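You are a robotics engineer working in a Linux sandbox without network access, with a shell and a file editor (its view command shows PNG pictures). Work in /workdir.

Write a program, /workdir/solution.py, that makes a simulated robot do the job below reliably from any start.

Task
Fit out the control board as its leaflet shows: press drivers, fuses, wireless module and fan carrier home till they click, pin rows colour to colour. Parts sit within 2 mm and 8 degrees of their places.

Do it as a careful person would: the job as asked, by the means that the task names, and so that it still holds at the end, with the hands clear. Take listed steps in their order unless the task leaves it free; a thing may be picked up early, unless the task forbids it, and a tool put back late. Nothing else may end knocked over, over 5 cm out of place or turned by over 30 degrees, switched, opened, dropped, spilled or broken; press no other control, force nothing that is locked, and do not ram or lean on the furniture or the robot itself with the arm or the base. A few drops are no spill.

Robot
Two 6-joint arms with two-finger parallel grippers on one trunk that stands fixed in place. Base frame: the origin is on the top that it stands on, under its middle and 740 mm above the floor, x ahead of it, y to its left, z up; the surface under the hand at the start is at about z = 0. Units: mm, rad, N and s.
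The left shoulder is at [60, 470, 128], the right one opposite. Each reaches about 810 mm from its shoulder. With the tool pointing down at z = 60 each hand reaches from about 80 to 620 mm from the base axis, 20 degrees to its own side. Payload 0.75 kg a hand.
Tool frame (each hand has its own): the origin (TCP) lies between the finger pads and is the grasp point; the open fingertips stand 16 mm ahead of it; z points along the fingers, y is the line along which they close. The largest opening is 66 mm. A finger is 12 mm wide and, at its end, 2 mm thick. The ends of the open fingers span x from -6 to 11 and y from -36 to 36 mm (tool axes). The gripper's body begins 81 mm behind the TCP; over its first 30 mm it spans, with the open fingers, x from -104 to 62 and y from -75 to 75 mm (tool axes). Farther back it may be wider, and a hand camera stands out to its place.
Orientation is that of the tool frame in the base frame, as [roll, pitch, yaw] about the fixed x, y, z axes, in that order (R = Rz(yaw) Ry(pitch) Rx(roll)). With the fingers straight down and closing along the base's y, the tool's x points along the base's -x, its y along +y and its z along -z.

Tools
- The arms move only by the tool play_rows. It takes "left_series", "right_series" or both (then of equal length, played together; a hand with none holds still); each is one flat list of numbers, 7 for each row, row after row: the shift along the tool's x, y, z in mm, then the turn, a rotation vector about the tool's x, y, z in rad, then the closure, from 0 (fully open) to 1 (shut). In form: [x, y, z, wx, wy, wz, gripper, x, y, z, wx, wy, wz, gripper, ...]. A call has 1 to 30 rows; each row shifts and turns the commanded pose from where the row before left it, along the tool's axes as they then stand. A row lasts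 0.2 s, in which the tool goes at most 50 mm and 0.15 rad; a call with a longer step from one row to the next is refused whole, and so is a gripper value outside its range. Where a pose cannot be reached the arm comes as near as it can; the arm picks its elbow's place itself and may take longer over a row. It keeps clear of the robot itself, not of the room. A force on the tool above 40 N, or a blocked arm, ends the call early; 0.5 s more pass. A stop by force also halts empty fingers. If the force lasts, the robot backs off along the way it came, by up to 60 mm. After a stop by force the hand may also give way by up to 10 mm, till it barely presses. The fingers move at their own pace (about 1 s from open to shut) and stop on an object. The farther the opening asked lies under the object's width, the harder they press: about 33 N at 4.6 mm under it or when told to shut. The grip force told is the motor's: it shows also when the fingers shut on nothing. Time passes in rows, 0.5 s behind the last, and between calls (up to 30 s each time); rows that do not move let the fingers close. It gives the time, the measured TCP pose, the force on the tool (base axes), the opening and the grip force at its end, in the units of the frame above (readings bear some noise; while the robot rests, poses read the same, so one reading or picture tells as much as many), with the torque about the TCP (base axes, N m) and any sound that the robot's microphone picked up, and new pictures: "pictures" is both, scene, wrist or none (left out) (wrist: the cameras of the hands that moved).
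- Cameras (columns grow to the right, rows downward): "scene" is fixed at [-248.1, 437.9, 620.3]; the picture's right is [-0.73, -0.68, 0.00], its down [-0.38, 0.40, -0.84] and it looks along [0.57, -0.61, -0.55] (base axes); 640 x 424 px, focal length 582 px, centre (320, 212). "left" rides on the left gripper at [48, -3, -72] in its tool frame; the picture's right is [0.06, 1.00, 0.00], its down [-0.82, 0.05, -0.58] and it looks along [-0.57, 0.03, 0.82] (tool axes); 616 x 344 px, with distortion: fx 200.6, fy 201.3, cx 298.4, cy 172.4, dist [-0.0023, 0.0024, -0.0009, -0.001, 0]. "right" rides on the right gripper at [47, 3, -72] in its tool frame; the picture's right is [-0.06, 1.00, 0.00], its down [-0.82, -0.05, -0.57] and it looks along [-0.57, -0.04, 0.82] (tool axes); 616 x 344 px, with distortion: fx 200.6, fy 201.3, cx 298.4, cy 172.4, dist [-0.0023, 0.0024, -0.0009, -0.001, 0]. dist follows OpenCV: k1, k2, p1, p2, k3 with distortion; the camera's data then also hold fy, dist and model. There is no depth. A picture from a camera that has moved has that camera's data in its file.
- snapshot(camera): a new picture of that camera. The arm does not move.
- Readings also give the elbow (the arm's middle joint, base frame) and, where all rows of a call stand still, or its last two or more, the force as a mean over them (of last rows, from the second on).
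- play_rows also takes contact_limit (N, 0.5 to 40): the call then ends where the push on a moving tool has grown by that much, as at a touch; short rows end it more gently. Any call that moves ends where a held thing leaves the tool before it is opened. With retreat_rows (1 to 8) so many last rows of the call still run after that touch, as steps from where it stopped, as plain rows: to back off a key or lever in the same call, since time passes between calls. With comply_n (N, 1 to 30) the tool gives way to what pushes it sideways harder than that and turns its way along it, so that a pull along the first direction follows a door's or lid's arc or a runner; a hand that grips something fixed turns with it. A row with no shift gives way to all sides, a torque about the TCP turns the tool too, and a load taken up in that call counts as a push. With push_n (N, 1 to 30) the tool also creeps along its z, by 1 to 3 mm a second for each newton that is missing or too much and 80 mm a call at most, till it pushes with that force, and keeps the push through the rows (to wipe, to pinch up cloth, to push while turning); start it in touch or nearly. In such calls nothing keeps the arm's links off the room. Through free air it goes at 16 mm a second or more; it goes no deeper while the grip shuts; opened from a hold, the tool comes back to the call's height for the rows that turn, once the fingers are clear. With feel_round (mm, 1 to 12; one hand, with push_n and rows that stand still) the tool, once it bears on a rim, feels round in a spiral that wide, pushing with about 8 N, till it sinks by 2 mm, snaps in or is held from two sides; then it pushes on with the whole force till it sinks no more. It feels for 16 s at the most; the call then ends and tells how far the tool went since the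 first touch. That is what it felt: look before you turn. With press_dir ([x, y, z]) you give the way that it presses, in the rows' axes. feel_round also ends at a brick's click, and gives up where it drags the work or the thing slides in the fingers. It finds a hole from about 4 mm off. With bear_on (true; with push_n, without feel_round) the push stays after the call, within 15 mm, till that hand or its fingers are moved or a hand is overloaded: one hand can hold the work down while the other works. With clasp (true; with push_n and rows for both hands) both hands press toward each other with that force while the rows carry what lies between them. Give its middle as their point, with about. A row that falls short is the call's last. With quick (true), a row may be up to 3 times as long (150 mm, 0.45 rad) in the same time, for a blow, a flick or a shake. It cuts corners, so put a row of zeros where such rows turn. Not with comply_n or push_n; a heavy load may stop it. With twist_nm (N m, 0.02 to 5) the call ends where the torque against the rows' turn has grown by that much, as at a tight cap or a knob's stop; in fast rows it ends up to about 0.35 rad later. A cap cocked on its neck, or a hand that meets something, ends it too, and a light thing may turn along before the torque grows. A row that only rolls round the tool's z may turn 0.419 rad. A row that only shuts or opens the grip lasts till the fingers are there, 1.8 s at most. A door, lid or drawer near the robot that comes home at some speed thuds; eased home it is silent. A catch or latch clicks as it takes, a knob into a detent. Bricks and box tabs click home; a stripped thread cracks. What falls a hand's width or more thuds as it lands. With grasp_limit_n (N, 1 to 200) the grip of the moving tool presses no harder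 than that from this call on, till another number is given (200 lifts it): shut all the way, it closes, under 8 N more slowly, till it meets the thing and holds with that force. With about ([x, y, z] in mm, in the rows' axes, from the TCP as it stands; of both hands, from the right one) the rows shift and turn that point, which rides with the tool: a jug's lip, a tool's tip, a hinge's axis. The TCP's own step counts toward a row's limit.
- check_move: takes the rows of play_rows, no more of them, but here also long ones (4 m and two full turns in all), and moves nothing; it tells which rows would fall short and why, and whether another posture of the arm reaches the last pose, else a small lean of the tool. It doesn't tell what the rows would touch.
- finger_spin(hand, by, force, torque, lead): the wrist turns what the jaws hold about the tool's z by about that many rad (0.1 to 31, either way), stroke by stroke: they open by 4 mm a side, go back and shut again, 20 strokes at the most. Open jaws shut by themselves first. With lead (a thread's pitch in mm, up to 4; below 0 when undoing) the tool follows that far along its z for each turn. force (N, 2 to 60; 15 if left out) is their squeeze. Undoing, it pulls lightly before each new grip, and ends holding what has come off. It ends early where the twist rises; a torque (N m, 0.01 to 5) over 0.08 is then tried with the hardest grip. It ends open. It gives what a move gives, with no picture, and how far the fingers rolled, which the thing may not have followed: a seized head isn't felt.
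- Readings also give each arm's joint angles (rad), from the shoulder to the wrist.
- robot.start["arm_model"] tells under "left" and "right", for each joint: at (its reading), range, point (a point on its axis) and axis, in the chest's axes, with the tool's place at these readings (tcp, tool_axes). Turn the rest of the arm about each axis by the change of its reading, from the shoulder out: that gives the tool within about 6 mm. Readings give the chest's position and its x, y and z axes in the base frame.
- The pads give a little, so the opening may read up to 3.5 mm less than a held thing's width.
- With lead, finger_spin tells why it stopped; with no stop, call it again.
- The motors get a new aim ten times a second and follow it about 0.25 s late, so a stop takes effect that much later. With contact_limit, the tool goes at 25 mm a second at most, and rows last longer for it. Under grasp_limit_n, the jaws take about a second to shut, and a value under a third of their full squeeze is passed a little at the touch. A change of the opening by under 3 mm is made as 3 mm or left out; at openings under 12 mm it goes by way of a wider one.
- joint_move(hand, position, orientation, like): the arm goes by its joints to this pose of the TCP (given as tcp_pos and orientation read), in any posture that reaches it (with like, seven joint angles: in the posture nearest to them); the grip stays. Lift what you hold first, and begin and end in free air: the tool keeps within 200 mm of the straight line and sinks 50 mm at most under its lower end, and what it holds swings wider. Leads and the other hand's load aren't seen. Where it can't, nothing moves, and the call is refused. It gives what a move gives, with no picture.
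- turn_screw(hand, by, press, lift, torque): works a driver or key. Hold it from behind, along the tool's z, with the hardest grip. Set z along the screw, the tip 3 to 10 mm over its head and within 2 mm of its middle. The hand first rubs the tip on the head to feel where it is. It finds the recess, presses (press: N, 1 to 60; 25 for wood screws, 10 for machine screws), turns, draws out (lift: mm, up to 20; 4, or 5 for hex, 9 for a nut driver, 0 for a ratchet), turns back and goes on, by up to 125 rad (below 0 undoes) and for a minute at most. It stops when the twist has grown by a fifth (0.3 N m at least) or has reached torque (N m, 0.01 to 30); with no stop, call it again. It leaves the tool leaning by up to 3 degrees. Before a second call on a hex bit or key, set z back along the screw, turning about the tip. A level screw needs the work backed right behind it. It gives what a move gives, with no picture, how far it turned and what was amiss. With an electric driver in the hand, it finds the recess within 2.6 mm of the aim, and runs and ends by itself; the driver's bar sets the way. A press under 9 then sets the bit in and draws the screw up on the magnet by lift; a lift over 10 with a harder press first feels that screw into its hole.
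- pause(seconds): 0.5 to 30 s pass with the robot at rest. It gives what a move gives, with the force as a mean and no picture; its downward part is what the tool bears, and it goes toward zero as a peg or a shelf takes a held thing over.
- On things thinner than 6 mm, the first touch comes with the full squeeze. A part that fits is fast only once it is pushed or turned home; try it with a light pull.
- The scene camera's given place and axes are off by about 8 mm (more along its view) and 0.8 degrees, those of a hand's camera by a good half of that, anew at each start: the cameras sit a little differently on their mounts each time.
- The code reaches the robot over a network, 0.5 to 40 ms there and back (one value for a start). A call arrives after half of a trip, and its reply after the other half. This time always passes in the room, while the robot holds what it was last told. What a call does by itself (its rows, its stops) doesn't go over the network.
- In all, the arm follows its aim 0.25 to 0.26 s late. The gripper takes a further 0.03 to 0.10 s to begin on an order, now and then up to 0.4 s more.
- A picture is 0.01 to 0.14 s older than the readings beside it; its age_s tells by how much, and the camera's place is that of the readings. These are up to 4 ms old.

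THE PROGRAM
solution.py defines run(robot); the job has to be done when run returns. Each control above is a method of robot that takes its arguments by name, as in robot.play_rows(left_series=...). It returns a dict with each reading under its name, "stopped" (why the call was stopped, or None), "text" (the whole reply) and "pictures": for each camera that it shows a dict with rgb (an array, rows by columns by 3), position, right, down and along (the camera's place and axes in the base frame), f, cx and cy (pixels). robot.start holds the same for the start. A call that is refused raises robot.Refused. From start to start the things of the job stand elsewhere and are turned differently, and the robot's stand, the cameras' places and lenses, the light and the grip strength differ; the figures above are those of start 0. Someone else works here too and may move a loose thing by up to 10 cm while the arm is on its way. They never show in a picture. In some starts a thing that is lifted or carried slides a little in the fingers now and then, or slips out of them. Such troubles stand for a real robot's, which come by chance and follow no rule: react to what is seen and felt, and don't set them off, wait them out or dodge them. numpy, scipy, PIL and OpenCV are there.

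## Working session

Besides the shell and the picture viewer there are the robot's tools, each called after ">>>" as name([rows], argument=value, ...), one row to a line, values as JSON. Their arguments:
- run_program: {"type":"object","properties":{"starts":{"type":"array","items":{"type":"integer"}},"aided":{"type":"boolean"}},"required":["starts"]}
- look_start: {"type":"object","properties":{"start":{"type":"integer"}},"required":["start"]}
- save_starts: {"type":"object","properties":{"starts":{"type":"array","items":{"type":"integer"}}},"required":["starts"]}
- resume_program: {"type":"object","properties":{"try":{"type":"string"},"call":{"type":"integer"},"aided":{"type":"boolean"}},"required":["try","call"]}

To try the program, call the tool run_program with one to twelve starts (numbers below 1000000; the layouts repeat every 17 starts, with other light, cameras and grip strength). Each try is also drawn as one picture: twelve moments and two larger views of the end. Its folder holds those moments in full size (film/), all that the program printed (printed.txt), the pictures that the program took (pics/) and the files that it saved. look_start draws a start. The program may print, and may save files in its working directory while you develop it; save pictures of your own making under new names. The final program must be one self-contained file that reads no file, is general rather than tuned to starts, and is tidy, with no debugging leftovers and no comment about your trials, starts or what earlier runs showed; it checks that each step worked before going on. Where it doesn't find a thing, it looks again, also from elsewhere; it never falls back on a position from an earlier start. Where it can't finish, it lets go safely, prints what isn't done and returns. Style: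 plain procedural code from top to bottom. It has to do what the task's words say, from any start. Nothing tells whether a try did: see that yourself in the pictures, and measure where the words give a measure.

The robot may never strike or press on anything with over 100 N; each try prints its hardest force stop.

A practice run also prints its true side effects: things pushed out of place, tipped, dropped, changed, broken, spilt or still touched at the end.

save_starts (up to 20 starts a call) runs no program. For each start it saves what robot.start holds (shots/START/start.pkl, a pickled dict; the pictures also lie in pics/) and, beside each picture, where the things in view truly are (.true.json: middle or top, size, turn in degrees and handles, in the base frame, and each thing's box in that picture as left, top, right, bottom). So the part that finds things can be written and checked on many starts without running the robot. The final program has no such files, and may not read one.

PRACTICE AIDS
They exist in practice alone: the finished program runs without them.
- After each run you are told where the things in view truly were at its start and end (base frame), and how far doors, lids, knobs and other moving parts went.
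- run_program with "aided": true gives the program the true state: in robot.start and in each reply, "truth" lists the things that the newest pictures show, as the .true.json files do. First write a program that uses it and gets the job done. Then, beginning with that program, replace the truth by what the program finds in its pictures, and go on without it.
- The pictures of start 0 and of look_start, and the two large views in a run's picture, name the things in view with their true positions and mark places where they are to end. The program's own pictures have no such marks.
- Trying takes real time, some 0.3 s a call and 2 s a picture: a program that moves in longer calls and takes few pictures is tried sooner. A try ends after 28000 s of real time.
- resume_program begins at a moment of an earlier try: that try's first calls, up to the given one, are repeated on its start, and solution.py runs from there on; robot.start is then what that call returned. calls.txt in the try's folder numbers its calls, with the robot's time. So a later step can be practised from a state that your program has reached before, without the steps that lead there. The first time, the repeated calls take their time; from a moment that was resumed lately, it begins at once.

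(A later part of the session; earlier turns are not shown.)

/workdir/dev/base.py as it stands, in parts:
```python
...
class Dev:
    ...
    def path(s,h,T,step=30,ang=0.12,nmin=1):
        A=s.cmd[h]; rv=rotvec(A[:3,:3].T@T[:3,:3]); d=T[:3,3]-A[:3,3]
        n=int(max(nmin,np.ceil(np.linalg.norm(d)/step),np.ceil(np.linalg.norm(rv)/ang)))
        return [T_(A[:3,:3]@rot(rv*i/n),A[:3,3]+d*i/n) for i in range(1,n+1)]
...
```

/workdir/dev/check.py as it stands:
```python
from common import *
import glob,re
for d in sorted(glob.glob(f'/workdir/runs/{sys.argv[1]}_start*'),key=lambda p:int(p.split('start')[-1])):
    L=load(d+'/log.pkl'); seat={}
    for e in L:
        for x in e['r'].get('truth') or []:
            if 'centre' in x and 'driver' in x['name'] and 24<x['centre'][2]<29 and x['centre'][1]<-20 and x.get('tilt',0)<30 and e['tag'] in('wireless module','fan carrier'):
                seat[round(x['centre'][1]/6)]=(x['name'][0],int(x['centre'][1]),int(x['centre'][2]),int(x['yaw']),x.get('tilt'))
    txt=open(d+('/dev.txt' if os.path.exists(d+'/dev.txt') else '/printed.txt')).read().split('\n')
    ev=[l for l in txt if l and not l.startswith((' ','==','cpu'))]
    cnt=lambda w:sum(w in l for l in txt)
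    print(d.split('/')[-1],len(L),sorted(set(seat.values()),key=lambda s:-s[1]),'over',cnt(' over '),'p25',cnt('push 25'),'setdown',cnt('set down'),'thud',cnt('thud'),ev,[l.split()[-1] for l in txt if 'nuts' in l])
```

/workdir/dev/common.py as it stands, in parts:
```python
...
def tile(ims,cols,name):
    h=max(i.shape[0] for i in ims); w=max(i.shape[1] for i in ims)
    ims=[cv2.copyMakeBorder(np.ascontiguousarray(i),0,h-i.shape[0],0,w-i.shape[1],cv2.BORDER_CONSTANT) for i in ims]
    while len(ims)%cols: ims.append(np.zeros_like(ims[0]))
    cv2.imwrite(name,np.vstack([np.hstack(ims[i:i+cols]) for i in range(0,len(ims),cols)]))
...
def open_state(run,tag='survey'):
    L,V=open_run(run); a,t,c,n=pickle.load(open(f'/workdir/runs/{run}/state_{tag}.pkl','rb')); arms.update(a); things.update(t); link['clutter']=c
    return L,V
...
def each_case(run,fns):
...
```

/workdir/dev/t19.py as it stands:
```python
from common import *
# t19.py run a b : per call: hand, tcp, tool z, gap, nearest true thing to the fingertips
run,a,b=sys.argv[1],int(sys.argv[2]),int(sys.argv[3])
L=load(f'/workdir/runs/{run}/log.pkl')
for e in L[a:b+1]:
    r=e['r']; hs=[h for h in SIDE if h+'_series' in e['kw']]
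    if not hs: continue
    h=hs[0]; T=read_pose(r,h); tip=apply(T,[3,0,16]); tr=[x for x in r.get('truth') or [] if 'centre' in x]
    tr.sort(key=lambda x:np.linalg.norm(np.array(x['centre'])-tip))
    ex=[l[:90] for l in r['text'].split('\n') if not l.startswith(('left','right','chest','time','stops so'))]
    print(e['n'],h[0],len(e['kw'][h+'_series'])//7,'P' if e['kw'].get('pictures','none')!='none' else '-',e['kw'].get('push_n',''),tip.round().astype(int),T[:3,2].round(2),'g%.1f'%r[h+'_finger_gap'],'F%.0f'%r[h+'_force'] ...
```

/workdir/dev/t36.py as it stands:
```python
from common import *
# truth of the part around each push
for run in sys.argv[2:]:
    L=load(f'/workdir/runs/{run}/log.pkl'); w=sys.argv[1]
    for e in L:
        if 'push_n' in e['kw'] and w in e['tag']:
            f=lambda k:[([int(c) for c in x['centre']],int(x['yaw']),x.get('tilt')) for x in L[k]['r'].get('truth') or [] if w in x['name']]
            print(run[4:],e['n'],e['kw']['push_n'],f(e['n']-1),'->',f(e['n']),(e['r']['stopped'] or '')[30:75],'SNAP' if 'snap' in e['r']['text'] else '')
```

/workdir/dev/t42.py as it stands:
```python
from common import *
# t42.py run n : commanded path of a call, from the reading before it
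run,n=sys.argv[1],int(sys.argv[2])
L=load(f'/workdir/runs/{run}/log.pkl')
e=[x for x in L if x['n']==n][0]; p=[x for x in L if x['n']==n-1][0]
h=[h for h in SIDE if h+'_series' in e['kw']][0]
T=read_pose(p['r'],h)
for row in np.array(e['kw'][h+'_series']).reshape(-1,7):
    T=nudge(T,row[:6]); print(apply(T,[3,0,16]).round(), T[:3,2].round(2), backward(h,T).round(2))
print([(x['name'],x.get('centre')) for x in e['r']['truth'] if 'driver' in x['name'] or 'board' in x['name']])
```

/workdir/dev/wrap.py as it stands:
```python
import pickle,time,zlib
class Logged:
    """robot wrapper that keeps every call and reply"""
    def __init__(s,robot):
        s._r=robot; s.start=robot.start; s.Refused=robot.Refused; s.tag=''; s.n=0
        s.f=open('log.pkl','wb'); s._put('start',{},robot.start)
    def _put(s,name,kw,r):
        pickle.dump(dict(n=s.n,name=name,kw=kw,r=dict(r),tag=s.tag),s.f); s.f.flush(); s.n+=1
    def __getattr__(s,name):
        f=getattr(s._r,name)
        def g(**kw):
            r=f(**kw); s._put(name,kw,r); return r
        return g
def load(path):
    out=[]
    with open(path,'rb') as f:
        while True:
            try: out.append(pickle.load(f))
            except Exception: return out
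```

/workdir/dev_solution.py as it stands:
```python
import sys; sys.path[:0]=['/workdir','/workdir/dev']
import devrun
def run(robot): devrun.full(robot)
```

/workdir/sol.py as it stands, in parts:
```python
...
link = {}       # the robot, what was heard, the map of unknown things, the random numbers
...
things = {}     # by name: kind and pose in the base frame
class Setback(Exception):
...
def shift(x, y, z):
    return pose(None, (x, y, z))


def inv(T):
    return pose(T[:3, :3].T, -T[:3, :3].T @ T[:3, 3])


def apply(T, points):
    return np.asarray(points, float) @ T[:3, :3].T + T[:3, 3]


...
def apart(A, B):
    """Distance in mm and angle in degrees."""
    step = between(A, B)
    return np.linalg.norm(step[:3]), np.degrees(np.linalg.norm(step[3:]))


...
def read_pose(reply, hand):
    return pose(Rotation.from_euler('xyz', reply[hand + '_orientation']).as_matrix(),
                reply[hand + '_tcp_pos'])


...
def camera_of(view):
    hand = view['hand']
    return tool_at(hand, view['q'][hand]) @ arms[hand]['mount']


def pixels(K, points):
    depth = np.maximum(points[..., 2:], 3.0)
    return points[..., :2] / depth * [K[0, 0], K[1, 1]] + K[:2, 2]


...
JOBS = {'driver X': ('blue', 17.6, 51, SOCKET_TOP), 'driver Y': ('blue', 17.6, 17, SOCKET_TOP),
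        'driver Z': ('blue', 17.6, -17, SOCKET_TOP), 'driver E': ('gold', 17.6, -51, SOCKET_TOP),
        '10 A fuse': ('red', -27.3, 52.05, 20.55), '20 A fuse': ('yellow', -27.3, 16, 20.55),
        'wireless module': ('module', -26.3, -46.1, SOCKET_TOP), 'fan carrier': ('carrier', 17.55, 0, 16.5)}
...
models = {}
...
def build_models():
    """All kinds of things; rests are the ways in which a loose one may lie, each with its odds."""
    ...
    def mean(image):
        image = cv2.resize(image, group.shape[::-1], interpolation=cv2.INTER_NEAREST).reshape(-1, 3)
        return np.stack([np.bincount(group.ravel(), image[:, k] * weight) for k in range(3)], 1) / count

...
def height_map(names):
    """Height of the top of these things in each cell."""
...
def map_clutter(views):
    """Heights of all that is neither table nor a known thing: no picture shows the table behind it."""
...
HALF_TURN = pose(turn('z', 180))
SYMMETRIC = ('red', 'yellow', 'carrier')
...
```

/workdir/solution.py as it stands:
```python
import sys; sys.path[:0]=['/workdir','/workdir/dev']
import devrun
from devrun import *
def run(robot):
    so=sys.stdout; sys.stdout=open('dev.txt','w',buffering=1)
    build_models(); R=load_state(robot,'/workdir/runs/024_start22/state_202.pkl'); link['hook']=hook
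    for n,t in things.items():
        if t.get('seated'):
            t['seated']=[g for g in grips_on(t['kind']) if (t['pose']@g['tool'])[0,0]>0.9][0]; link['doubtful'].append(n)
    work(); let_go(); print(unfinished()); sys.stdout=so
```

```bash
cd /workdir/dev; cat > t51.py <<'EOF'
from common import *
import glob,io,contextlib
# regression: replay relocate (gold, yellow) and survey cases, report differences
for d in sorted(sum([glob.glob(f'/workdir/runs/{r}_start*') for r in sys.argv[1:]],[])):
    run=os.path.basename(d); dq=[]
    if not os.path.exists(d+'/cases.pkl'): continue
    first=True
    for c,args,L in each_case(run,['relocate','find_loose_things']):
        if c['fn']=='relocate' and things[args[0]]['kind'] not in('gold','yellow'): continue
        if c['fn']!='relocate':
            if not first: continue
            first=False
        with contextlib.redirect_stdout(io.StringIO()):
            try: getattr(sol,c['fn'])(*args)
            except Setback: pass
        for n in JOBS:
            a=c['after'][1].get(n)
            if c['fn']=='relocate' and n!=args[0]: continue
            if (a is None)!=(n not in things): print(run,c['fn'],c['n'],n,'was',a is not None,'now',n in things); continue
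            if a is None: continue
            m=models[a['kind']]['middle']
            b=min((t for t in things.values() if t['kind']==a['kind']),key=lambda t:apart(t['pose']@shift(*m),a['pose']@shift(*m))[0])
            e=min((apart(a['pose']@shift(*m),b['pose']@shift(*m)@H) for H in ([np.eye(4),HALF_TURN] if a['kind'] in SYMMETRIC else [np.eye(4)])),key=lambda x:x[1])
            if e[0]>1.5 or e[1]>8: print(run,c['fn'],c['n'],n,np.round(e,1),round(a.get('quality',0),2),round(b.get('quality',0),2))
            if a['kind'] in('gold','yellow'): dq.append(b.get('quality',0)-a.get('quality',0))
    print(run,np.round([np.min(dq),np.mean(dq),np.max(dq)],2),flush=True)
EOF
(python t51.py 024 > r1.txt 2>&1 &) ; python t51.py 021 > r2.txt 2>&1; sleep 45; cat r1.txt r2.txt
```

```text
024_start19 [-0.01  0.02  0.16]
024_start22 [-0.    0.07  0.32]
024_start25 [0.   0.03 0.11]
024_start26 [-0.    0.    0.01]
024_start29 [0.   0.   0.02]
024_start32 [-0.    0.03  0.18]
021_start10 [-0.01  0.03  0.11]
021_start11 [-0.    0.    0.02]
021_start12 find_loose_things 23 20 A fuse [  6.5 179.7] 0.59 0.51
021_start12 [-0.08 -0.01  0.  ]
021_start13 find_loose_things 22 wireless module [ 1.3 13.6] 0.23 0.28
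021_start13 [-0.    0.07  0.31]
021_start15 [-0.    0.06  0.43]
```

```bash
cd /workdir; cp dev_solution.py solution.py
```

```text
(no output)
```

>>> run_program(starts=[170,171,172,173,174,175], aided=true)

```text
start 170: the program ran to its end; ended at 608 s after 271 calls; force stops 0; side effects: none; picture: runs/028_start170/film.png
truly, at the start (base frame, mm): blue motor driver middle [349.0, 172.0, 7.0], turned 131.0 degrees; blue motor driver middle [338.0, 102.0, 12.0], turned 83.0 degrees; blue motor driver middle [422.0, 72.0, 7.0], turned 20.0 degrees; gold motor driver middle [379.0, -125.0, 7.0], turned 155.0 degrees; red fuse middle [151.0, 50.0, 3.0], turned 58.0 degrees; yellow fuse middle [380.0, 122.0, 3.0], turned -27.0 degrees; wireless module middle [369.0, -2.0, 7.0], turned -88.0 degrees; fan carrier middle [307.0, -359.0, 24.0], turned 28.0 degrees; cover nut middle [281.0, 379.0, 97.0], turned -90.0 degrees; spare gear middle [281.0, 234.0, 25.0], turned -90.0 degrees; extruder cover middle [281.0, 424.0, 85.0], turned -90.0 degrees; stripped gear middle [281.0, 413.0, 68.0], turned -84.0 degrees; board leaflet middle [568.0, -166.0, 133.0], turned -87.0 degrees; extruder leaflet middle [585.0, 424.0, 133.0], turned -90.0 degrees
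truly, at the end (base frame, mm): red fuse middle [254.0, -124.0, 23.0], turned 90.0 degrees; yellow fuse middle [254.0, -160.0, 23.0], turned 90.0 degrees; wireless module middle [256.0, -222.0, 21.0], turned -90.0 degrees; fan carrier middle [298.0, -177.0, 33.0], turned 90.0 degrees; cover nut middle [281.0, 379.0, 97.0], turned -90.0 degrees; extruder cover middle [281.0, 424.0, 85.0], turned -90.0 degrees; stripped gear middle [281.0, 413.0, 68.0], turned -84.0 degrees; spare gear middle [281.0, 234.0, 25.0], turned -90.0 degrees; extruder leaflet middle [585.0, 424.0, 133.0], turned -90.0 degrees; board leaflet middle [568.0, -166.0, 133.0], turned -87.0 degrees

start 171: the program ran to its end; ended at 605 s after 285 calls; force stops 0; side effects: none; picture: runs/028_start171/film.png
truly, at the start (base frame, mm): blue motor driver middle [153.0, 74.0, 7.0], turned -175.0 degrees; blue motor driver middle [376.0, -240.0, 7.0], turned -145.0 degrees; blue motor driver middle [175.0, -58.0, 7.0], turned -100.0 degrees; gold motor driver middle [369.0, -97.0, 7.0], turned 141.0 degrees; red fuse middle [388.0, 113.0, 3.0], turned 90.0 degrees; yellow fuse middle [431.0, 187.0, 3.0], turned 172.0 degrees; wireless module middle [201.0, 27.0, 7.0], turned 84.0 degrees; fan carrier middle [142.0, -232.0, 24.0], turned -48.0 degrees; board leaflet middle [547.0, -139.0, 133.0], turned -99.0 degrees; spare gear middle [281.0, 234.0, 25.0], turned -90.0 degrees; cover nut middle [281.0, 378.0, 97.0], turned -90.0 degrees; extruder cover middle [281.0, 424.0, 85.0], turned -90.0 degrees; stripped gear middle [281.0, 413.0, 68.0], turned -84.0 degrees; cover nut middle [281.0, 468.0, 97.0], turned -90.0 degrees; extruder leaflet middle [585.0, 424.0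, 133.0], turned -90.0 degrees
truly, at the end (base frame, mm): blue motor driver middle [299.0, -159.0, 26.0], turned -90.0 degrees; red fuse middle [254.0, -124.0, 23.0], turned 90.0 degrees; yellow fuse middle [254.0, -160.0, 23.0], turned 90.0 degrees; wireless module middle [255.0, -222.0, 21.0], turned -90.0 degrees; fan carrier middle [299.0, -176.0, 32.0], turned 90.0 degrees; cover nut middle [281.0, 378.0, 97.0], turned -90.0 degrees; extruder cover middle [281.0, 424.0, 85.0], turned -90.0 degrees; stripped gear middle [281.0, 413.0, 68.0], turned -84.0 degrees; cover nut middle [281.0, 468.0, 97.0], turned -90.0 degrees; spare gear middle [281.0, 234.0, 25.0], turned -90.0 degrees; extruder leaflet middle [585.0, 424.0, 133.0], turned -90.0 degrees; board leaflet middle [547.0, -139.0, 133.0], turned -99.0 degrees

start 172: the program ran to its end; ended at 1581 s after 518 calls; force stops 18, the hardest at 64 N; side effects: none; picture: runs/028_start172/film.png
truly, at the start (base frame, mm): blue motor driver middle [190.0, 152.0, 7.0], turned 27.0 degrees; blue motor driver middle [252.0, -21.0, 7.0], turned 129.0 degrees; blue motor driver middle [438.0, 158.0, 7.0], turned -90.0 degrees; gold motor driver middle [438.0, -160.0, 7.0], turned 92.0 degrees; red fuse middle [464.0, -89.0, 3.0], turned -102.0 degrees; yellow fuse middle [200.0, -76.0, 3.0], turned -41.0 degrees; wireless module middle [430.0, 102.0, 7.0], turned 123.0 degrees; fan carrier middle [386.0, -299.0, 24.0], turned -124.0 degrees; spare gear middle [331.0, 284.0, 25.0], turned -90.0 degrees; cover nut middle [331.0, 428.0, 97.0], turned -90.0 degrees; board leaflet middle [615.0, -104.0, 133.0], turned -94.0 degrees; extruder cover middle [331.0, 474.0, 85.0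], turned -90.0 degrees; stripped gear middle [331.0, 463.0, 68.0], turned -84.0 degrees; cover nut middle [331.0, 518.0, 97.0], turned -90.0 degrees
truly, at the end (base frame, mm): blue motor driver middle [349.0, -109.0, 25.0], turned -90.0 degrees; blue motor driver middle [349.0, -143.0, 26.0], turned -90.0 degrees; blue motor driver middle [349.0, -75.0, 26.0], turned -92.0 degrees; gold motor driver middle [350.0, -177.0, 26.0], turned -90.0 degrees; red fuse middle [304.0, -74.0, 23.0], turned 90.0 degrees; yellow fuse middle [304.0, -110.0, 23.0], turned 90.0 degrees; wireless module middle [305.0, -173.0, 22.0], turned -90.0 degrees; fan carrier middle [466.0, -331.0, 24.0], turned -95.0 degrees; spare gear middle [331.0, 284.0, 25.0], turned -90.0 degrees

start 173: the program ran to its end; ended at 1514 s after 452 calls; force stops 0; side effects: none; picture: runs/028_start173/film.png
truly, at the start (base frame, mm): blue motor driver middle [413.0, 16.0, 7.0], turned 66.0 degrees; blue motor driver middle [152.0, 54.0, 7.0], turned -49.0 degrees; blue motor driver middle [411.0, 101.0, 7.0], turned 135.0 degrees; gold motor driver middle [137.0, -88.0, 7.0], turned 76.0 degrees; red fuse middle [206.0, 170.0, 3.0], turned 74.0 degrees; yellow fuse middle [311.0, -69.0, 9.0], turned 42.0 degrees; wireless module middle [336.0, 10.0, 11.0], turned 126.0 degrees; fan carrier middle [387.0, -164.0, 24.0], turned -73.0 degrees; spare gear middle [281.0, 234.0, 25.0], turned -90.0 degrees; board leaflet middle [570.0, -143.0, 133.0], turned -88.0 degrees; cover nut middle [281.0, 379.0, 97.0], turned -90.0 degrees; extruder cover middle [281.0, 424.0, 85.0], turned -90.0 degrees; stripped gear middle [281.0, 413.0, 68.0], turned -84.0 degrees; cover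 nut middle [281.0, 469.0, 97.0], turned -90.0 degrees; extruder leaflet middle [585.0, 424.0, 133.0], turned -90.0 degrees
truly, at the end (base frame, mm): blue motor driver middle [299.0, -159.0, 25.0], turned -90.0 degrees; blue motor driver middle [299.0, -125.0, 25.0], turned -90.0 degrees; blue motor driver middle [300.0, -193.0, 26.0], turned -90.0 degrees; gold motor driver middle [299.0, -227.0, 26.0], turned -90.0 degrees; red fuse middle [254.0, -124.0, 23.0], turned 90.0 degrees; yellow fuse middle [312.0, -70.0, 9.0], turned 42.0 degrees; wireless module middle [336.0, 10.0, 11.0], turned 126.0 degrees; fan carrier middle [333.0, -402.0, 24.0], turned -60.0 degrees; cover nut middle [281.0, 379.0, 97.0], turned -90.0 degrees; extruder cover middle [281.0, 424.0, 85.0], turned -90.0 degrees; stripped gear middle [281.0, 413.0, 68.0], turned -84.0 degrees; spare gear middle [281.0, 234.0, 25.0], turned -90.0 degrees; extruder leaflet middle [585.0, 424.0, 133.0], turned -90.0 degrees; board leaflet middle [570.0, -143.0, 133.0], turned -88.0 degrees

start 174: the program ran to its end; ended at 680 s after 309 calls; force stops 0; side effects: none; picture: runs/028_start174/film.png
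truly, at the start (base frame, mm): blue motor driver middle [224.0, 124.0, 7.0], turned -169.0 degrees; blue motor driver middle [211.0, -82.0, 7.0], turned -87.0 degrees; blue motor driver middle [301.0, -241.0, 10.0], turned -63.0 degrees; gold motor driver middle [420.0, -204.0, 7.0], turned 97.0 degrees; red fuse middle [391.0, -65.0, 4.0], turned 91.0 degrees; yellow fuse middle [383.0, -8.0, 3.0], turned -173.0 degrees; wireless module middle [430.0, 216.0, 7.0], turned -149.0 degrees; fan carrier middle [158.0, -245.0, 24.0], turned 114.0 degrees; spare gear middle [331.0, 284.0, 25.0], turned -90.0 degrees; cover nut middle [331.0, 429.0, 97.0], turned -90.0 degrees; board leaflet middle [601.0, -43.0, 133.0], turned -93.0 degrees; stripped gear middle [331.0, 463.0, 68.0], turned -84.0 degrees; extruder cover middle [331.0, 474.0, 85.0], turned -90.0 degrees
truly, at the end (base frame, mm): blue motor driver middle [349.0, -109.0, 25.0], turned -89.0 degrees; blue motor driver middle [349.0, -75.0, 25.0], turned -90.0 degrees; blue motor driver middle [349.0, -143.0, 26.0], turned -90.0 degrees; gold motor driver middle [349.0, -177.0, 25.0], turned -90.0 degrees; red fuse middle [304.0, -74.0, 23.0], turned 90.0 degrees; yellow fuse middle [304.0, -110.0, 23.0], turned -90.0 degrees; wireless module middle [305.0, -173.0, 23.0], turned -90.0 degrees; fan carrier middle [349.0, -126.0, 32.0], turned -90.0 degrees; spare gear middle [331.0, 284.0, 25.0], turned -90.0 degrees

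start 175: the program ran to its end; ended at 691 s after 331 calls; force stops 0; side effects: none; picture: runs/028_start175/film.png
truly, at the start (base frame, mm): blue motor driver middle [350.0, -179.0, 7.0], turned -157.0 degrees; blue motor driver middle [173.0, 37.0, 7.0], turned -45.0 degrees; blue motor driver middle [234.0, -213.0, 11.0], turned 134.0 degrees; gold motor driver middle [350.0, -24.0, 7.0], turned 121.0 degrees; red fuse middle [397.0, -123.0, 3.0], turned -89.0 degrees; yellow fuse middle [154.0, -166.0, 3.0], turned 91.0 degrees; wireless module middle [392.0, 210.0, 7.0], turned -77.0 degrees; fan carrier middle [291.0, -353.0, 24.0], turned 30.0 degrees; spare gear middle [281.0, 284.0, 25.0], turned -90.0 degrees; board leaflet middle [546.0, -166.0, 133.0], turned -83.0 degrees
truly, at the end (base frame, mm): blue motor driver middle [299.0, -109.0, 26.0], turned -91.0 degrees; blue motor driver middle [299.0, -75.0, 26.0], turned -90.0 degrees; red fuse middle [254.0, -74.0, 23.0], turned 90.0 degrees; yellow fuse middle [254.0, -110.0, 23.0], turned 90.0 degrees; wireless module middle [255.0, -173.0, 21.0], turned -90.0 degrees; fan carrier middle [299.0, -126.0, 32.0], turned 90.0 degrees; cover nut middle [281.0, 429.0, 97.0], turned -90.0 degrees; extruder cover middle [281.0, 474.0, 85.0], turned -90.0 degrees; cover nut middle [281.0, 519.0, 97.0], turned -90.0 degrees; board leaflet middle [546.0, -166.0, 133.0], turned -83.0 degrees; extruder leaflet middle [585.0, 474.0, 133.0], turned -90.0 degrees
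```

```bash
cd /workdir/dev; python check.py 028; python t37.py 028 | cut -c1-200
```

```text
028_start170 272 [('b', -125, 25, -89, 0), ('b', -159, 26, -90, 0), ('b', -193, 25, -90, 0), ('g', -227, 25, -90, 1)] over 8 p25 0 setdown 1 thud 0 ['all parts are home'] [']']
028_start171 286 [('b', -126, 26, -91, 0), ('b', -159, 26, -90, 1), ('b', -193, 26, -91, 0), ('g', -228, 25, -90, 0)] over 8 p25 0 setdown 1 thud 0 ['all parts are home'] ['0.41]']
028_start172 519 [('b', -75, 26, -92, 0), ('b', -109, 25, -90, 0), ('b', -143, 26, -90, 0), ('g', -177, 26, -90, 2)] over 7 p25 0 setdown 2 thud 0 ['fan carrier: it slipped from the right hand', 'fan carrier: it is not to be seen', 'fan carrier: it is not to be seen', 'fan carrier: it is not to be seen', 'fan carrier: it is not to be seen', 'fan carrier: it is not to be seen', 'fan carrier: it is not to be seen', 'fan carrier: it is not to be seen', 'not done: fan carrier'] ['-0.15]']
028_start173 453 [] over 5 p25 0 setdown 2 thud 0 ['driver E: the driver E is not where it was', '20 A fuse: the 20 A fuse is not where it was', '20 A fuse: the 20 A fuse is not where it was', '20 A fuse: the 20 A fuse is not where it was', '20 A fuse: the 20 A fuse is not where it was', '20 A fuse: the 20 A fuse is not where it was', '20 A fuse: the 20 A fuse is not where it was', '20 A fuse: the grip missed', '20 A fuse: the 20 A fuse is not where it was', 'not done: 20 A fuse, wireless module, fan carrier'] ['0.46]']
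028_start174 310 [('b', -75, 25, -90, 0), ('b', -109, 25, -89, 1), ('b', -143, 26, -90, 0), ('g', -177, 25, -90, 0)] over 8 p25 0 setdown 4 thud 0 ['all parts are home'] ['-0.13]']
028_start175 332 [('b', -75, 26, -90, 1), ('b', -109, 26, -91, 0), ('b', -143, 25, -90, 0), ('g', -177, 25, -91, 0)] over 8 p25 0 setdown 5 thud 0 ['all parts are home'] ['0.43]']
('carrier', '39.8') 4 ok 4 mean [-0.07 -0.51  8.9  -0.08 -0.16  0.29] sd [0.52 0.86 0.57 0.1  0.07 0.2 ] max [0.95 1.94]
('driver', '11.2') 22 ok 22 mean [ 0.05  0.11  7.01  0.04 -0.05  0.  ] sd [0.51 0.33 0.66 0.17 0.18 0.17] max [1.48 1.08]
('driver', '14.9') 2 ok 2 mean [-0.23 -0.02  7.08 -0.1   0.03  0.18] sd [0.51 0.42 0.22 0.04 0.15 0.11] max [0.74 0.44]
('fuse', '4.85') 11 ok 11 mean [ 0.08  0.16  7.35 -0.05  0.02 -0.04] sd [0.45 0.58 0.43 0.27 0.1  0.12] max [1.01 1.28]
('module', '20.2') 1 ok 1 mean [-0.06  0.67  7.5   0.14  0.22  0.01] sd [0. 0. 0. 0. 0. 0.] max [0.06 0.67]
('module', '25.4') 4 ok 4 mean [ 0.08  0.14  6.98  0.1  -0.07  0.07] sd [0.37 0.26 0.34 0.08 0.09 0.13] max [0.67 0.45]
```

```bash
cd /workdir; grep -A40 "== fan carrier 0" runs/028_start172/dev.txt | cut -c1-150; grep -c STOPPED runs/028_start172/dev.txt; grep -A16 "== wireless module 0" runs/028_start174/dev.txt | head -0; grep -B12 "== fan carrier 0" runs/028_start174/dev.txt | cut -c1-120; cd dev; python t36.py wireless 028_start174 028_start172 028_start170 028_start171 028_start175
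```

```text
== fan carrier 0 call 301 cpu 70
   grip right seat 0 0.0 5 [ 0.03 -0.02 -1.  ] [ 389. -297.   57.]
   fan 0.48 3688
   relocate fan carrier [ 1.  -0.3  0.2 -0.4 -1.4 -0.1] 0.71
   grip right seat 0 0.1 5 [ 0.01 -0.   -1.  ] [ 389. -297.   58.]
   fan 0.5 9553
   relocate fan carrier [ 0.   0.2 -0.5 -0.  -0.1  0.1] 0.7
   at [ 0.51  0.24  0.18 -0.    0.    0.  ] [1.2 1.  4.6]
   gap right 39.1 39.8 33.2 [2.3 1.7 9.5]
   STOPPED right stopped in row 8 (right hand): the held thing left the tool; the commanded pose is now the measured one 0.0 [-4.9 -4.2 -2.4]
fan carrier: it slipped from the right hand
== fan carrier 1 call 308 cpu 71
   fan -0.02 3065
   carrier [ 479. -247.] 0.68 -0.03
   fan -0.15 3992
   carrier [ 483. -245.] 0.55 -0.3
   fan -0.45 2923
   carrier [ 490. -286.] 0.43 -0.91
   fan -0.29 1291
   carrier [ 431. -534.] 0.34 -0.57
   fan -0.18 59
   carrier [ 501. -526.] 0.3 -0.37
   fan -0.07 2078
   carrier [ 484. -238.] 0.51 -0.14
   fan -0.38 3108
   carrier [ 492. -296.] 0.4 -0.75
   fan -0.7 3717
   carrier [322. 355.] 0.3 -1.4
   fan -0.79 3840
   carrier [ 475. -130.] 0.3 -1.59
   fan 0.02 6741
   carrier [322. 235.] 0.29 -0.17
   STOPPED left stopped in row 13 (left hand): the force on the tool passed its limit at 40 N (the readings are from after the stop); the commanded po
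   STOPPED left stopped in row 7 (left hand): the force on the tool passed its limit at 40 N (the readings are from after the stop); the commanded pos
   STOPPED left stopped in row 5 (left hand): the force on the tool passed its limit at 52 N (the readings are from after the stop); the commanded pos
   STOPPED left stopped in row 6 (left hand): the force on the tool passed its limit at 40 N (the readings are from after the stop); the commanded pos
   STOPPED left stopped in row 27 (left hand): the force on the tool passed its limit at 48 N (the readings are from after the stop); the commanded po
   STOPPED left stopped in row 18 (left hand): the force on the tool passed its limit at 59 N (the readings are from after the stop); the commanded po
   STOPPED left stopped in row 3 (left hand): the force on the tool passed its limit at 58 N (the readings are from after the stop); the commanded pos
   STOPPED left stopped in row 25 (left hand): the force on the tool passed its limit at 60 N (the readings are from after the stop); the commanded po
   STOPPED left stopped in row 3 (left hand): the force on the tool passed its limit at 49 N (the readings are from after the stop); the commanded pos
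26
   at [-0.07  0.16  0.38  0.    0.   -0.  ] [1.4 2.4 4.9]
   gap right 24.1 25.4 32.9 [2.1 5.2 8.3]
   load right [ 0.  -0.2 -0.1] [ 0.1 -1.5 -0. ] own 1028 flipped -573 gap 24.1
   load right [ 0.6  0.2 -0.6] [-0.5 -1.7 -0.2] own 925 flipped -509 gap 24.1
   board [-0.21  0.21  0.23  0.04 -0.   -0.06]
   load right [ 0.3  0.4 -0.3] [-0.5  1.9 -0.2] own 604 flipped -499 gap 24.1
   board [-0.13  0.06 -0.09  0.04  0.01  0.04]
   over [-0.32  0.18  6.91  0.23  0.08 -0.08]
   HEARD ['heard: snap']
   STOPPED right stopped in row 5 (right hand): it sank and bears again, or is held from two sides; the commanded pose i
   push 20 ['h: [0.0, -0.1, -4.2]'] [-0.2 -0.8 -0.5] 24.1
   now [ 0.29 -0.12  0.24  0.61 -0.21  0.03]
== fan carrier 0 call 293 cpu 75
start174 291 20 [([305, -172, 29], -90, 1)] -> [([305, -173, 23], -90, 2)]  it sank and bears again, or is held from two SNAP
start172 299 20 [([305, -173, 28], -90, 0)] -> [([306, -173, 22], -90, 4)]  it sank and bears again, or is held from two SNAP
start170 253 20 [([255, -223, 29], -90, 3)] -> [([256, -222, 21], -90, 1)]  it sank and bears again, or is held from two SNAP
start171 267 20 [([255, -222, 29], -90, 0)] -> [([255, -222, 21], -90, 1)]  it sank and bears again, or is held from two SNAP
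start175 309 20 [([255, -173, 29], -90, 1)] -> [([255, -173, 21], -90, 2)]  it sank and bears again, or is held from two SNAP
```

View /workdir/runs/028_start172/film.png

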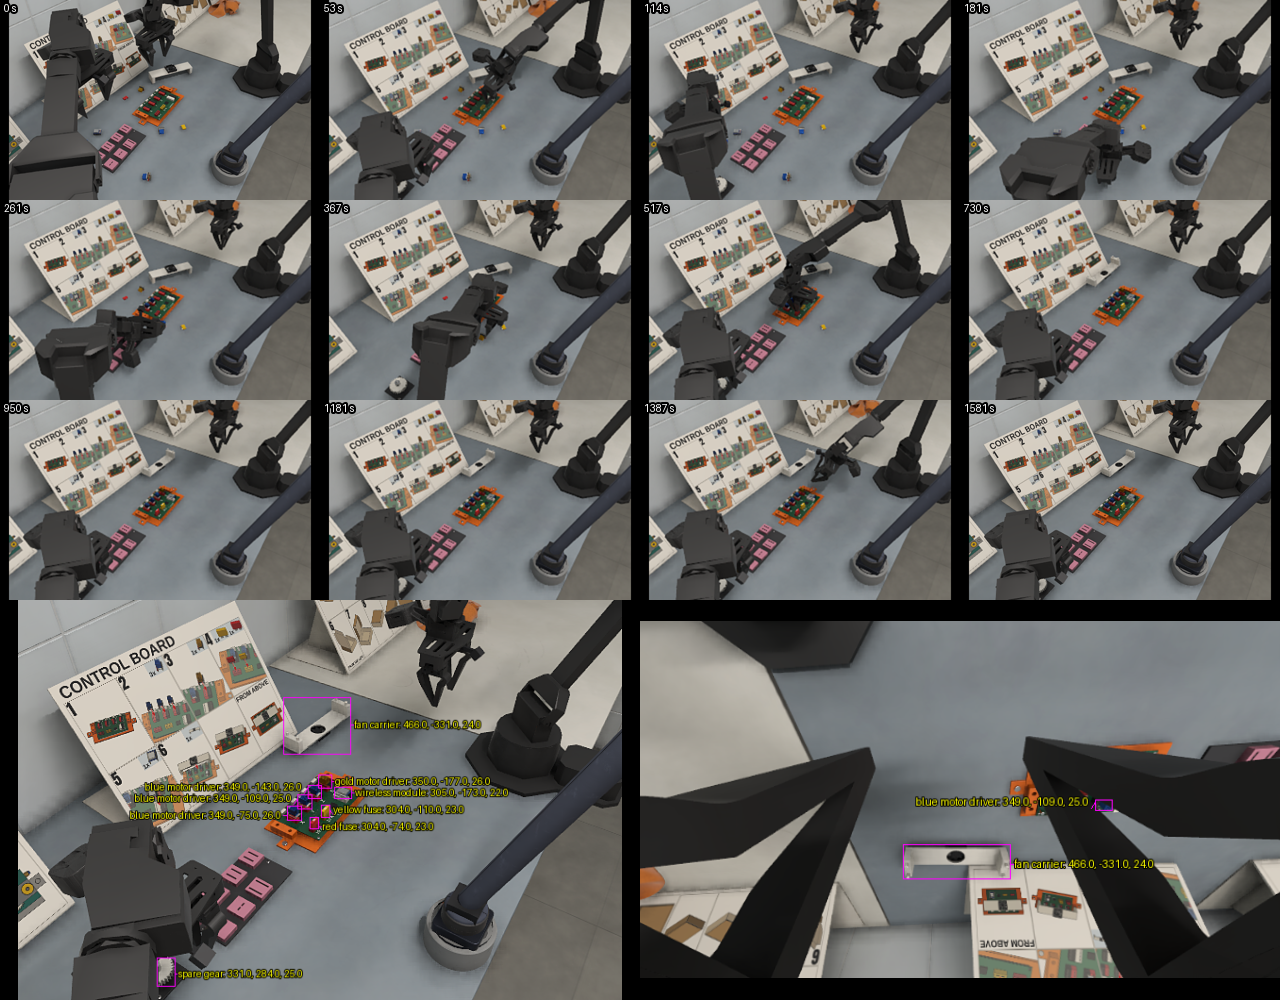

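```bash
cd /workdir/dev; python t19.py 028_start172 305 309 | cut -c1-200; python t42.py 028_start172 307 | head -24; python - <<'EOF'
from common import *
L=load('/workdir/runs/028_start172/log.pkl')
for p,e in zip(L,L[1:]):
    if 'force on the tool passed' in (e['r'].get('stopped') or ''):
        h='left' if 'left_series' in e['kw'] else 'right'
        A,T=read_pose(p['r'],h) if h+'_tcp_pos' in p['r'] else np.eye(4),read_pose(e['r'],h)
        print(e['n'],h,A[:3,3].round(),'->',T[:3,3].round(),T[:3,2].round(1),T[:3,0].round(1),e['r'][h+'_force'],e['r'][h+'_elbow'],e['r']['stopped'][8:18],len(e['kw'][h+'_series'])//7)
print([e['r']['text'] for e in L if 'force on the tool passed' in (e['r'].get('stopped') or '')][0])
EOF
```

```text
305 r 1 -  [ 386 -300   38] [-0.    0.01 -1.  ] g39.1 F10 [('fan carrier', [386, -299, 24], -124, 0)]
306 r 6 -  [ 387 -299   83] [-0.    0.01 -1.  ] g39.1 F-6 [('fan carrier', [387, -299, 69], -124, 0)]
307 r 10 P  [ 351 -130  109] [-0.01  0.   -1.  ] g0.0 F-2 [('blue motor driver', [349, -143, 26], -90, 0)] stopped in row 8 (right hand): the held thing left the tool; the commanded pose is now the
308 r 13 -  [ 195 -330  185] [-0.01  0.02 -1.  ] g0.0 F2 [('wireless module', [305, -173, 22], -90, 2)]
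309 l 8 P  [217 107 143] [-0.31  0.05 -0.95] g66.0 F-5 [('red fuse', [304, -74, 23], 90, 1)]
[ 387. -299.   94.] [ 0.    0.02 -1.  ] [ 0.48  0.11  1.84  0.02  1.19 -0.57]
[ 387. -299.  123.] [ 0.    0.02 -1.  ] [ 0.48  0.08  1.78  0.02  1.28 -0.57]
[ 387. -265.  122.] [-0.01  0.02 -1.  ] [ 0.56  0.13  1.71  0.02  1.3  -0.61]
[ 383. -230.  120.] [-0.02  0.01 -1.  ] [ 0.63  0.19  1.63  0.02  1.32 -0.66]
[ 375. -195.  118.] [-0.02  0.01 -1.  ] [ 0.71  0.25  1.56  0.02  1.35 -0.7 ]
[ 364. -160.  115.] [-0.03  0.   -1.  ] [ 0.79  0.31  1.48  0.02  1.37 -0.74]
[ 348. -125.  110.] [-0.04 -0.01 -1.  ] [ 0.87  0.37  1.41  0.03  1.4  -0.79]
[ 347. -130.   77.] [-0.04 -0.01 -1.  ] [ 0.86  0.39  1.49  0.02  1.3  -0.78]
[ 346. -130.   64.] [-0.04 -0.01 -1.  ] [ 0.86  0.4   1.51  0.02  1.27 -0.78]
[ 346. -130.   64.] [-0.04 -0.01 -1.  ] [ 0.86  0.4   1.51  0.02  1.27 -0.78]
[('blue motor driver', [349.0, -109.0, 25.0]), ('blue motor driver', [349.0, -143.0, 26.0]), ('gold motor driver', [350.0, -177.0, 26.0]), ('board leaflet', [615.0, -104.0, 133.0])]
334 left [206. 336. 200.] -> [351. 442.  74.] [-0.   0.1 -1. ] [-0.  -1.  -0.1] [-3.0, 1.0, 3.2] [102.0, 462.9, 431.2] in row 13  13
336 left [370. 458. 162.] -> [373. 458.  94.] [-0.1  0.  -1. ] [ 0.9  0.5 -0.1] [-9.1, -0.1, -2.9] [120.9, 467.1, 428.0] in row 7 ( 7
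337 left [373. 458.  94.] -> [381. 462.  95.] [-0. -0. -1.] [ 0.7  0.7 -0. ] [-5.9, 0.7, -3.7] [115.0, 468.9, 429.2] in row 5 ( 5
338 left [381. 462.  95.] -> [389. 475.  92.] [ 0.1  0.  -1. ] [0.3 1.  0. ] [-0.4, 0.5, -0.5] [112.0, 471.1, 429.1] in row 6 ( 7
339 left [389. 475.  92.] -> [358. 459. 109.] [ 0.1  0.1 -1. ] [-0.5 -0.8 -0.1] [-2.7, -0.1, 4.6] [74.9, 468.0, 433.7] in row 27  27
340 left [358. 459. 109.] -> [301. 435. 106.] [ 0.1  0.  -1. ] [-0.9  0.5 -0.1] [-6.5, 0.2, 0.8] [12.1, 478.0, 430.0] in row 18  18
341 left [301. 435. 106.] -> [300. 436. 106.] [ 0.1 -0.  -1. ] [-0.8  0.6 -0.1] [-3.5, 0.0, 6.4] [10.8, 477.0, 430.1] in row 3 ( 6
345 left [209. 334. 201.] -> [312. 472. 106.] [-0. -0. -1.] [ 0.5  0.9 -0. ] [-3.8, 1.6, 6.2] [48.2, 470.0, 434.2] in row 25  25
347 left [298. 463. 124.] -> [298. 463. 108.] [ 0.   0.1 -1. ] [-0.  -1.  -0.1] [-5.2, 1.0, 5.9] [22.9, 476.0, 431.8] in row 3 ( 3
348 left [298. 463. 108.] -> [308. 477. 105.] [ 0. -0. -1.] [ 0.  1. -0.] [-7.3, -0.3, 6.1] [35.0, 468.0, 433.1] in row 29  29
349 left [308. 477. 105.] -> [316. 463. 104.] [ 0.1 -0.  -1. ] [-0.5  0.9 -0.1] [-6.4, 0.1, -1.5] [20.9, 469.9, 430.8] in row 6 ( 9
350 left [316. 463. 104.] -> [304. 461. 108.] [-0.   0.1 -1. ] [ 0.5 -0.9 -0.1] [-4.9, 0.5, 5.1] [39.0, 472.9, 433.1] in row 29  29
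351 left [304. 461. 108.] -> [308. 455. 106.] [-0.   0.1 -1. ] [ 0.7 -0.7 -0.1] [-2.9, -1.1, 6.2] [39.0, 472.9, 433.1] in row 4 ( 5
352 left [308. 455. 106.] -> [303. 479. 106.] [ 0. -0. -1.] [-0.5  0.9 -0. ] [-4.7, -0.8, 6.0] [22.0, 468.0, 431.0] in row 30  30
464 left [363. 444.  69.] -> [364. 444.  69.] [-0.1  0.1 -1. ] [ 0.9 -0.5 -0.1] [-3.1, -1.7, -1.4] [127.0, 462.0, 425.9] in row 2 ( 2
466 left [320. 460. 161.] -> [312. 458. 117.] [-0. -0. -1.] [ 0.5  0.9 -0. ] [-3.0, -0.2, 0.3] [37.0, 470.1, 433.0] in row 11  11
467 left [312. 458. 117.] -> [293. 460.  95.] [ 0.1  0.1 -1. ] [-0.9 -0.5 -0.1] [-2.6, 2.3, 5.0] [9.1, 476.9, 429.9] in row 25  25
468 left [293. 460.  95.] -> [288. 456.  95.] [ 0.1  0.1 -1. ] [-0.8 -0.6 -0.1] [-3.5, 1.3, 5.9] [9.2, 477.8, 428.8] in row 4 ( 5
time: 744.7
left_tcp_pos: [351.3, 441.6, 73.9]
left_orientation: [3.131, 0.113, -1.6]
left_force: [-3.0, 1.0, 3.2]
left_moment: [-0.23, 0.02, 0.03]
left_finger_gap: 66.0
left_gripper_force: 0.1
left_joint angles: [0.173, -0.058, 0.0, 2.183, -0.127, 1.045, 1.78]
left_elbow: [102.0, 462.9, 431.2]
right_tcp_pos: [197.1, -329.4, 198.7]
right_orientation: [3.133, -0.005, -3.072]
right_force: [1.7, 1.9, 2.8]
right_moment: [-0.17, 0.27, -0.01]
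right_finger_gap: 66.0
right_gripper_force: 0.1
right_joint angles: [0.787, -0.541, 0.0, 2.169, 0.01, 1.511, 0.716]
right_elbow: [-12.9, -543.0, 416.0]
left joints allow a turn about the tool's z of: [4.712, -1.222]
chest position: [0.2, -0.0, 128.0]
chest axes: [[1.0, 0.0, 0.0001], [0.0, 1.0, 0.0001], [-0.0001, -0.0001, 1.0]]
stops so far: 1, the hardest at 40 N
stopped in row 13 (left hand): the force on the tool passed its limit at 40 N (the readings are from after the stop); the commanded pose is now the measured one
```

```bash
cd /workdir; grep -H "slipped" runs/0[12]*/printed.txt runs/0[12]*/dev.txt 2>/dev/null | sed 's#runs/##' | cut -c1-110; ls -d runs/01[6-9]* runs/02* | wc -l; cd dev; python - <<'EOF'
from common import *
build_models()
run='028_start172'
L,V=open_state(run,'308')
print([(k,t['pose'][:3,3].round()) for k,t in things.items() if k not in JOBS])
last=None
for e in L[307:]:
    for x in e['r'].get('truth') or []:
        if 'carrier' in x['name']:
            k=([int(c) for c in x['centre']],x.get('yaw'),x.get('tilt'))
            if k!=last: print(e['n'],k); last=k
a=link['clutter'].copy(); h=height_map(things)
views=[v for v in V if 308<v['n']<=332]; print([v['n'] for v in views])
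map_clutter(views); b=link['clutter']
im=[np.clip(np.dstack([h,x,x])[::-1,::-1]*2,0,255).astype(np.uint8) for x in (a,b)]
tile(im,2,'/workdir/v/a.png')
EOF
```

```text
020_start4/dev.txt:10 A fuse: it slipped from the right hand
020_start5/dev.txt:10 A fuse: it slipped from the right hand
021_start11/dev.txt:10 A fuse: it slipped from the left hand
024_start22/dev.txt:right hand: it slipped from the right hand
024_start22/dev.txt:right hand: it slipped from the right hand
028_start172/dev.txt:fan carrier: it slipped from the right hand
46
[('board', array([ 333., -128.,    0.])), ('tray', array([331., 107.,   0.])), ('leaflet', array([524., -99.,   0.])), ('second leaflet', array([538., 472.,  -0.]))]
307 ([485, -247, 24], -91.0, 180)
379 ([466, -331, 24], -95.0, 180)
[309, 310, 311, 312, 313, 315, 316, 317, 318, 320, 321, 322, 323, 324, 326, 327, 328, 329, 331, 332]
```

View /workdir/v/a.png

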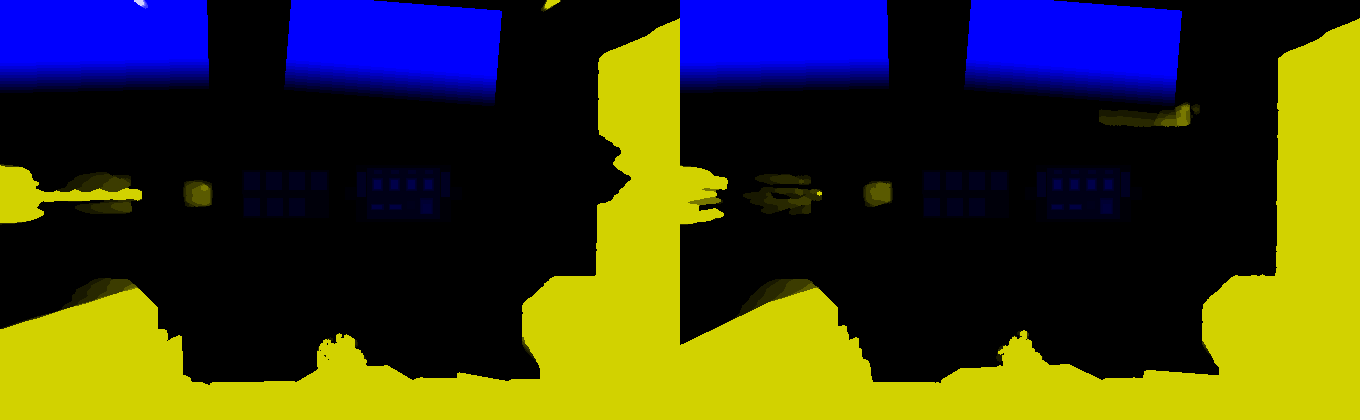

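```bash
cd /workdir/dev; python - <<'EOF'
from common import *
build_models()
run='028_start172'
L,V=open_state(run,'308')
vs=[v for v in V if v['hand']=='left'][:5]
ims=[]
for v in vs:
    im=np.ascontiguousarray(v['rgb'][...,::-1])
    for y in (429,519):
        p=apply(inv(camera_of(v)),[333,y-2,97]); 
        if p[2]>3: cv2.circle(im,tuple(pixels(v['K'],p).astype(int).tolist()),12,(0,0,255),1)
    ims.append(im[::-1,::-1])
tile([ims[1],ims[2],ims[3],ims[0]],2,'/workdir/v/a.png')
EOF
grep -h nuts ../runs/02[0-8]*/dev.txt | sort | uniq | head -40
```

```text
   nuts [262. 509.  -0.] [0. 0.]
   nuts [275. 425.  -0.] [484.77   0.46]
   nuts [280. 477.   0.] [297.4    0.43]
   nuts [281. 477.   0.] [278.55   0.43]
   nuts [284. 476.  -0.] [284.41   0.43]
   nuts [286. 424.   0.] [273.22   0.4 ]
   nuts [293. 422.   0.] [272.55   0.41]
   nuts [295. 421.  -0.] [286.22   0.4 ]
   nuts [303. 448.  -0.] [ 5.34 -0.05]
   nuts [303. 487.  -0.] [0. 0.]
   nuts [305. 447.  -0.] [ 5.07 -0.15]
   nuts [306. 450.  -0.] [17.31 -0.06]
   nuts [307. 445.  -0.] [11.08 -0.16]
   nuts [308. 446.   0.] [23.11 -0.1 ]
   nuts [309. 447.  -0.] [14.62 -0.13]
   nuts [313. 446.  -0.] [ 7.34 -0.16]
   nuts [317. 445.   0.] [24.63 -0.1 ]
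   nuts [318. 445.   0.] [40.21 -0.12]
   nuts [329. 424.   0.] [228.84   0.31]
   nuts [332. 424.   0.] [207.13   0.35]
   nuts [341. 449.   0.] [15.87 -0.1 ]
   nuts [345. 447.   0.] [19.02 -0.12]
   nuts [379. 357.   0.] [0. 0.]
```

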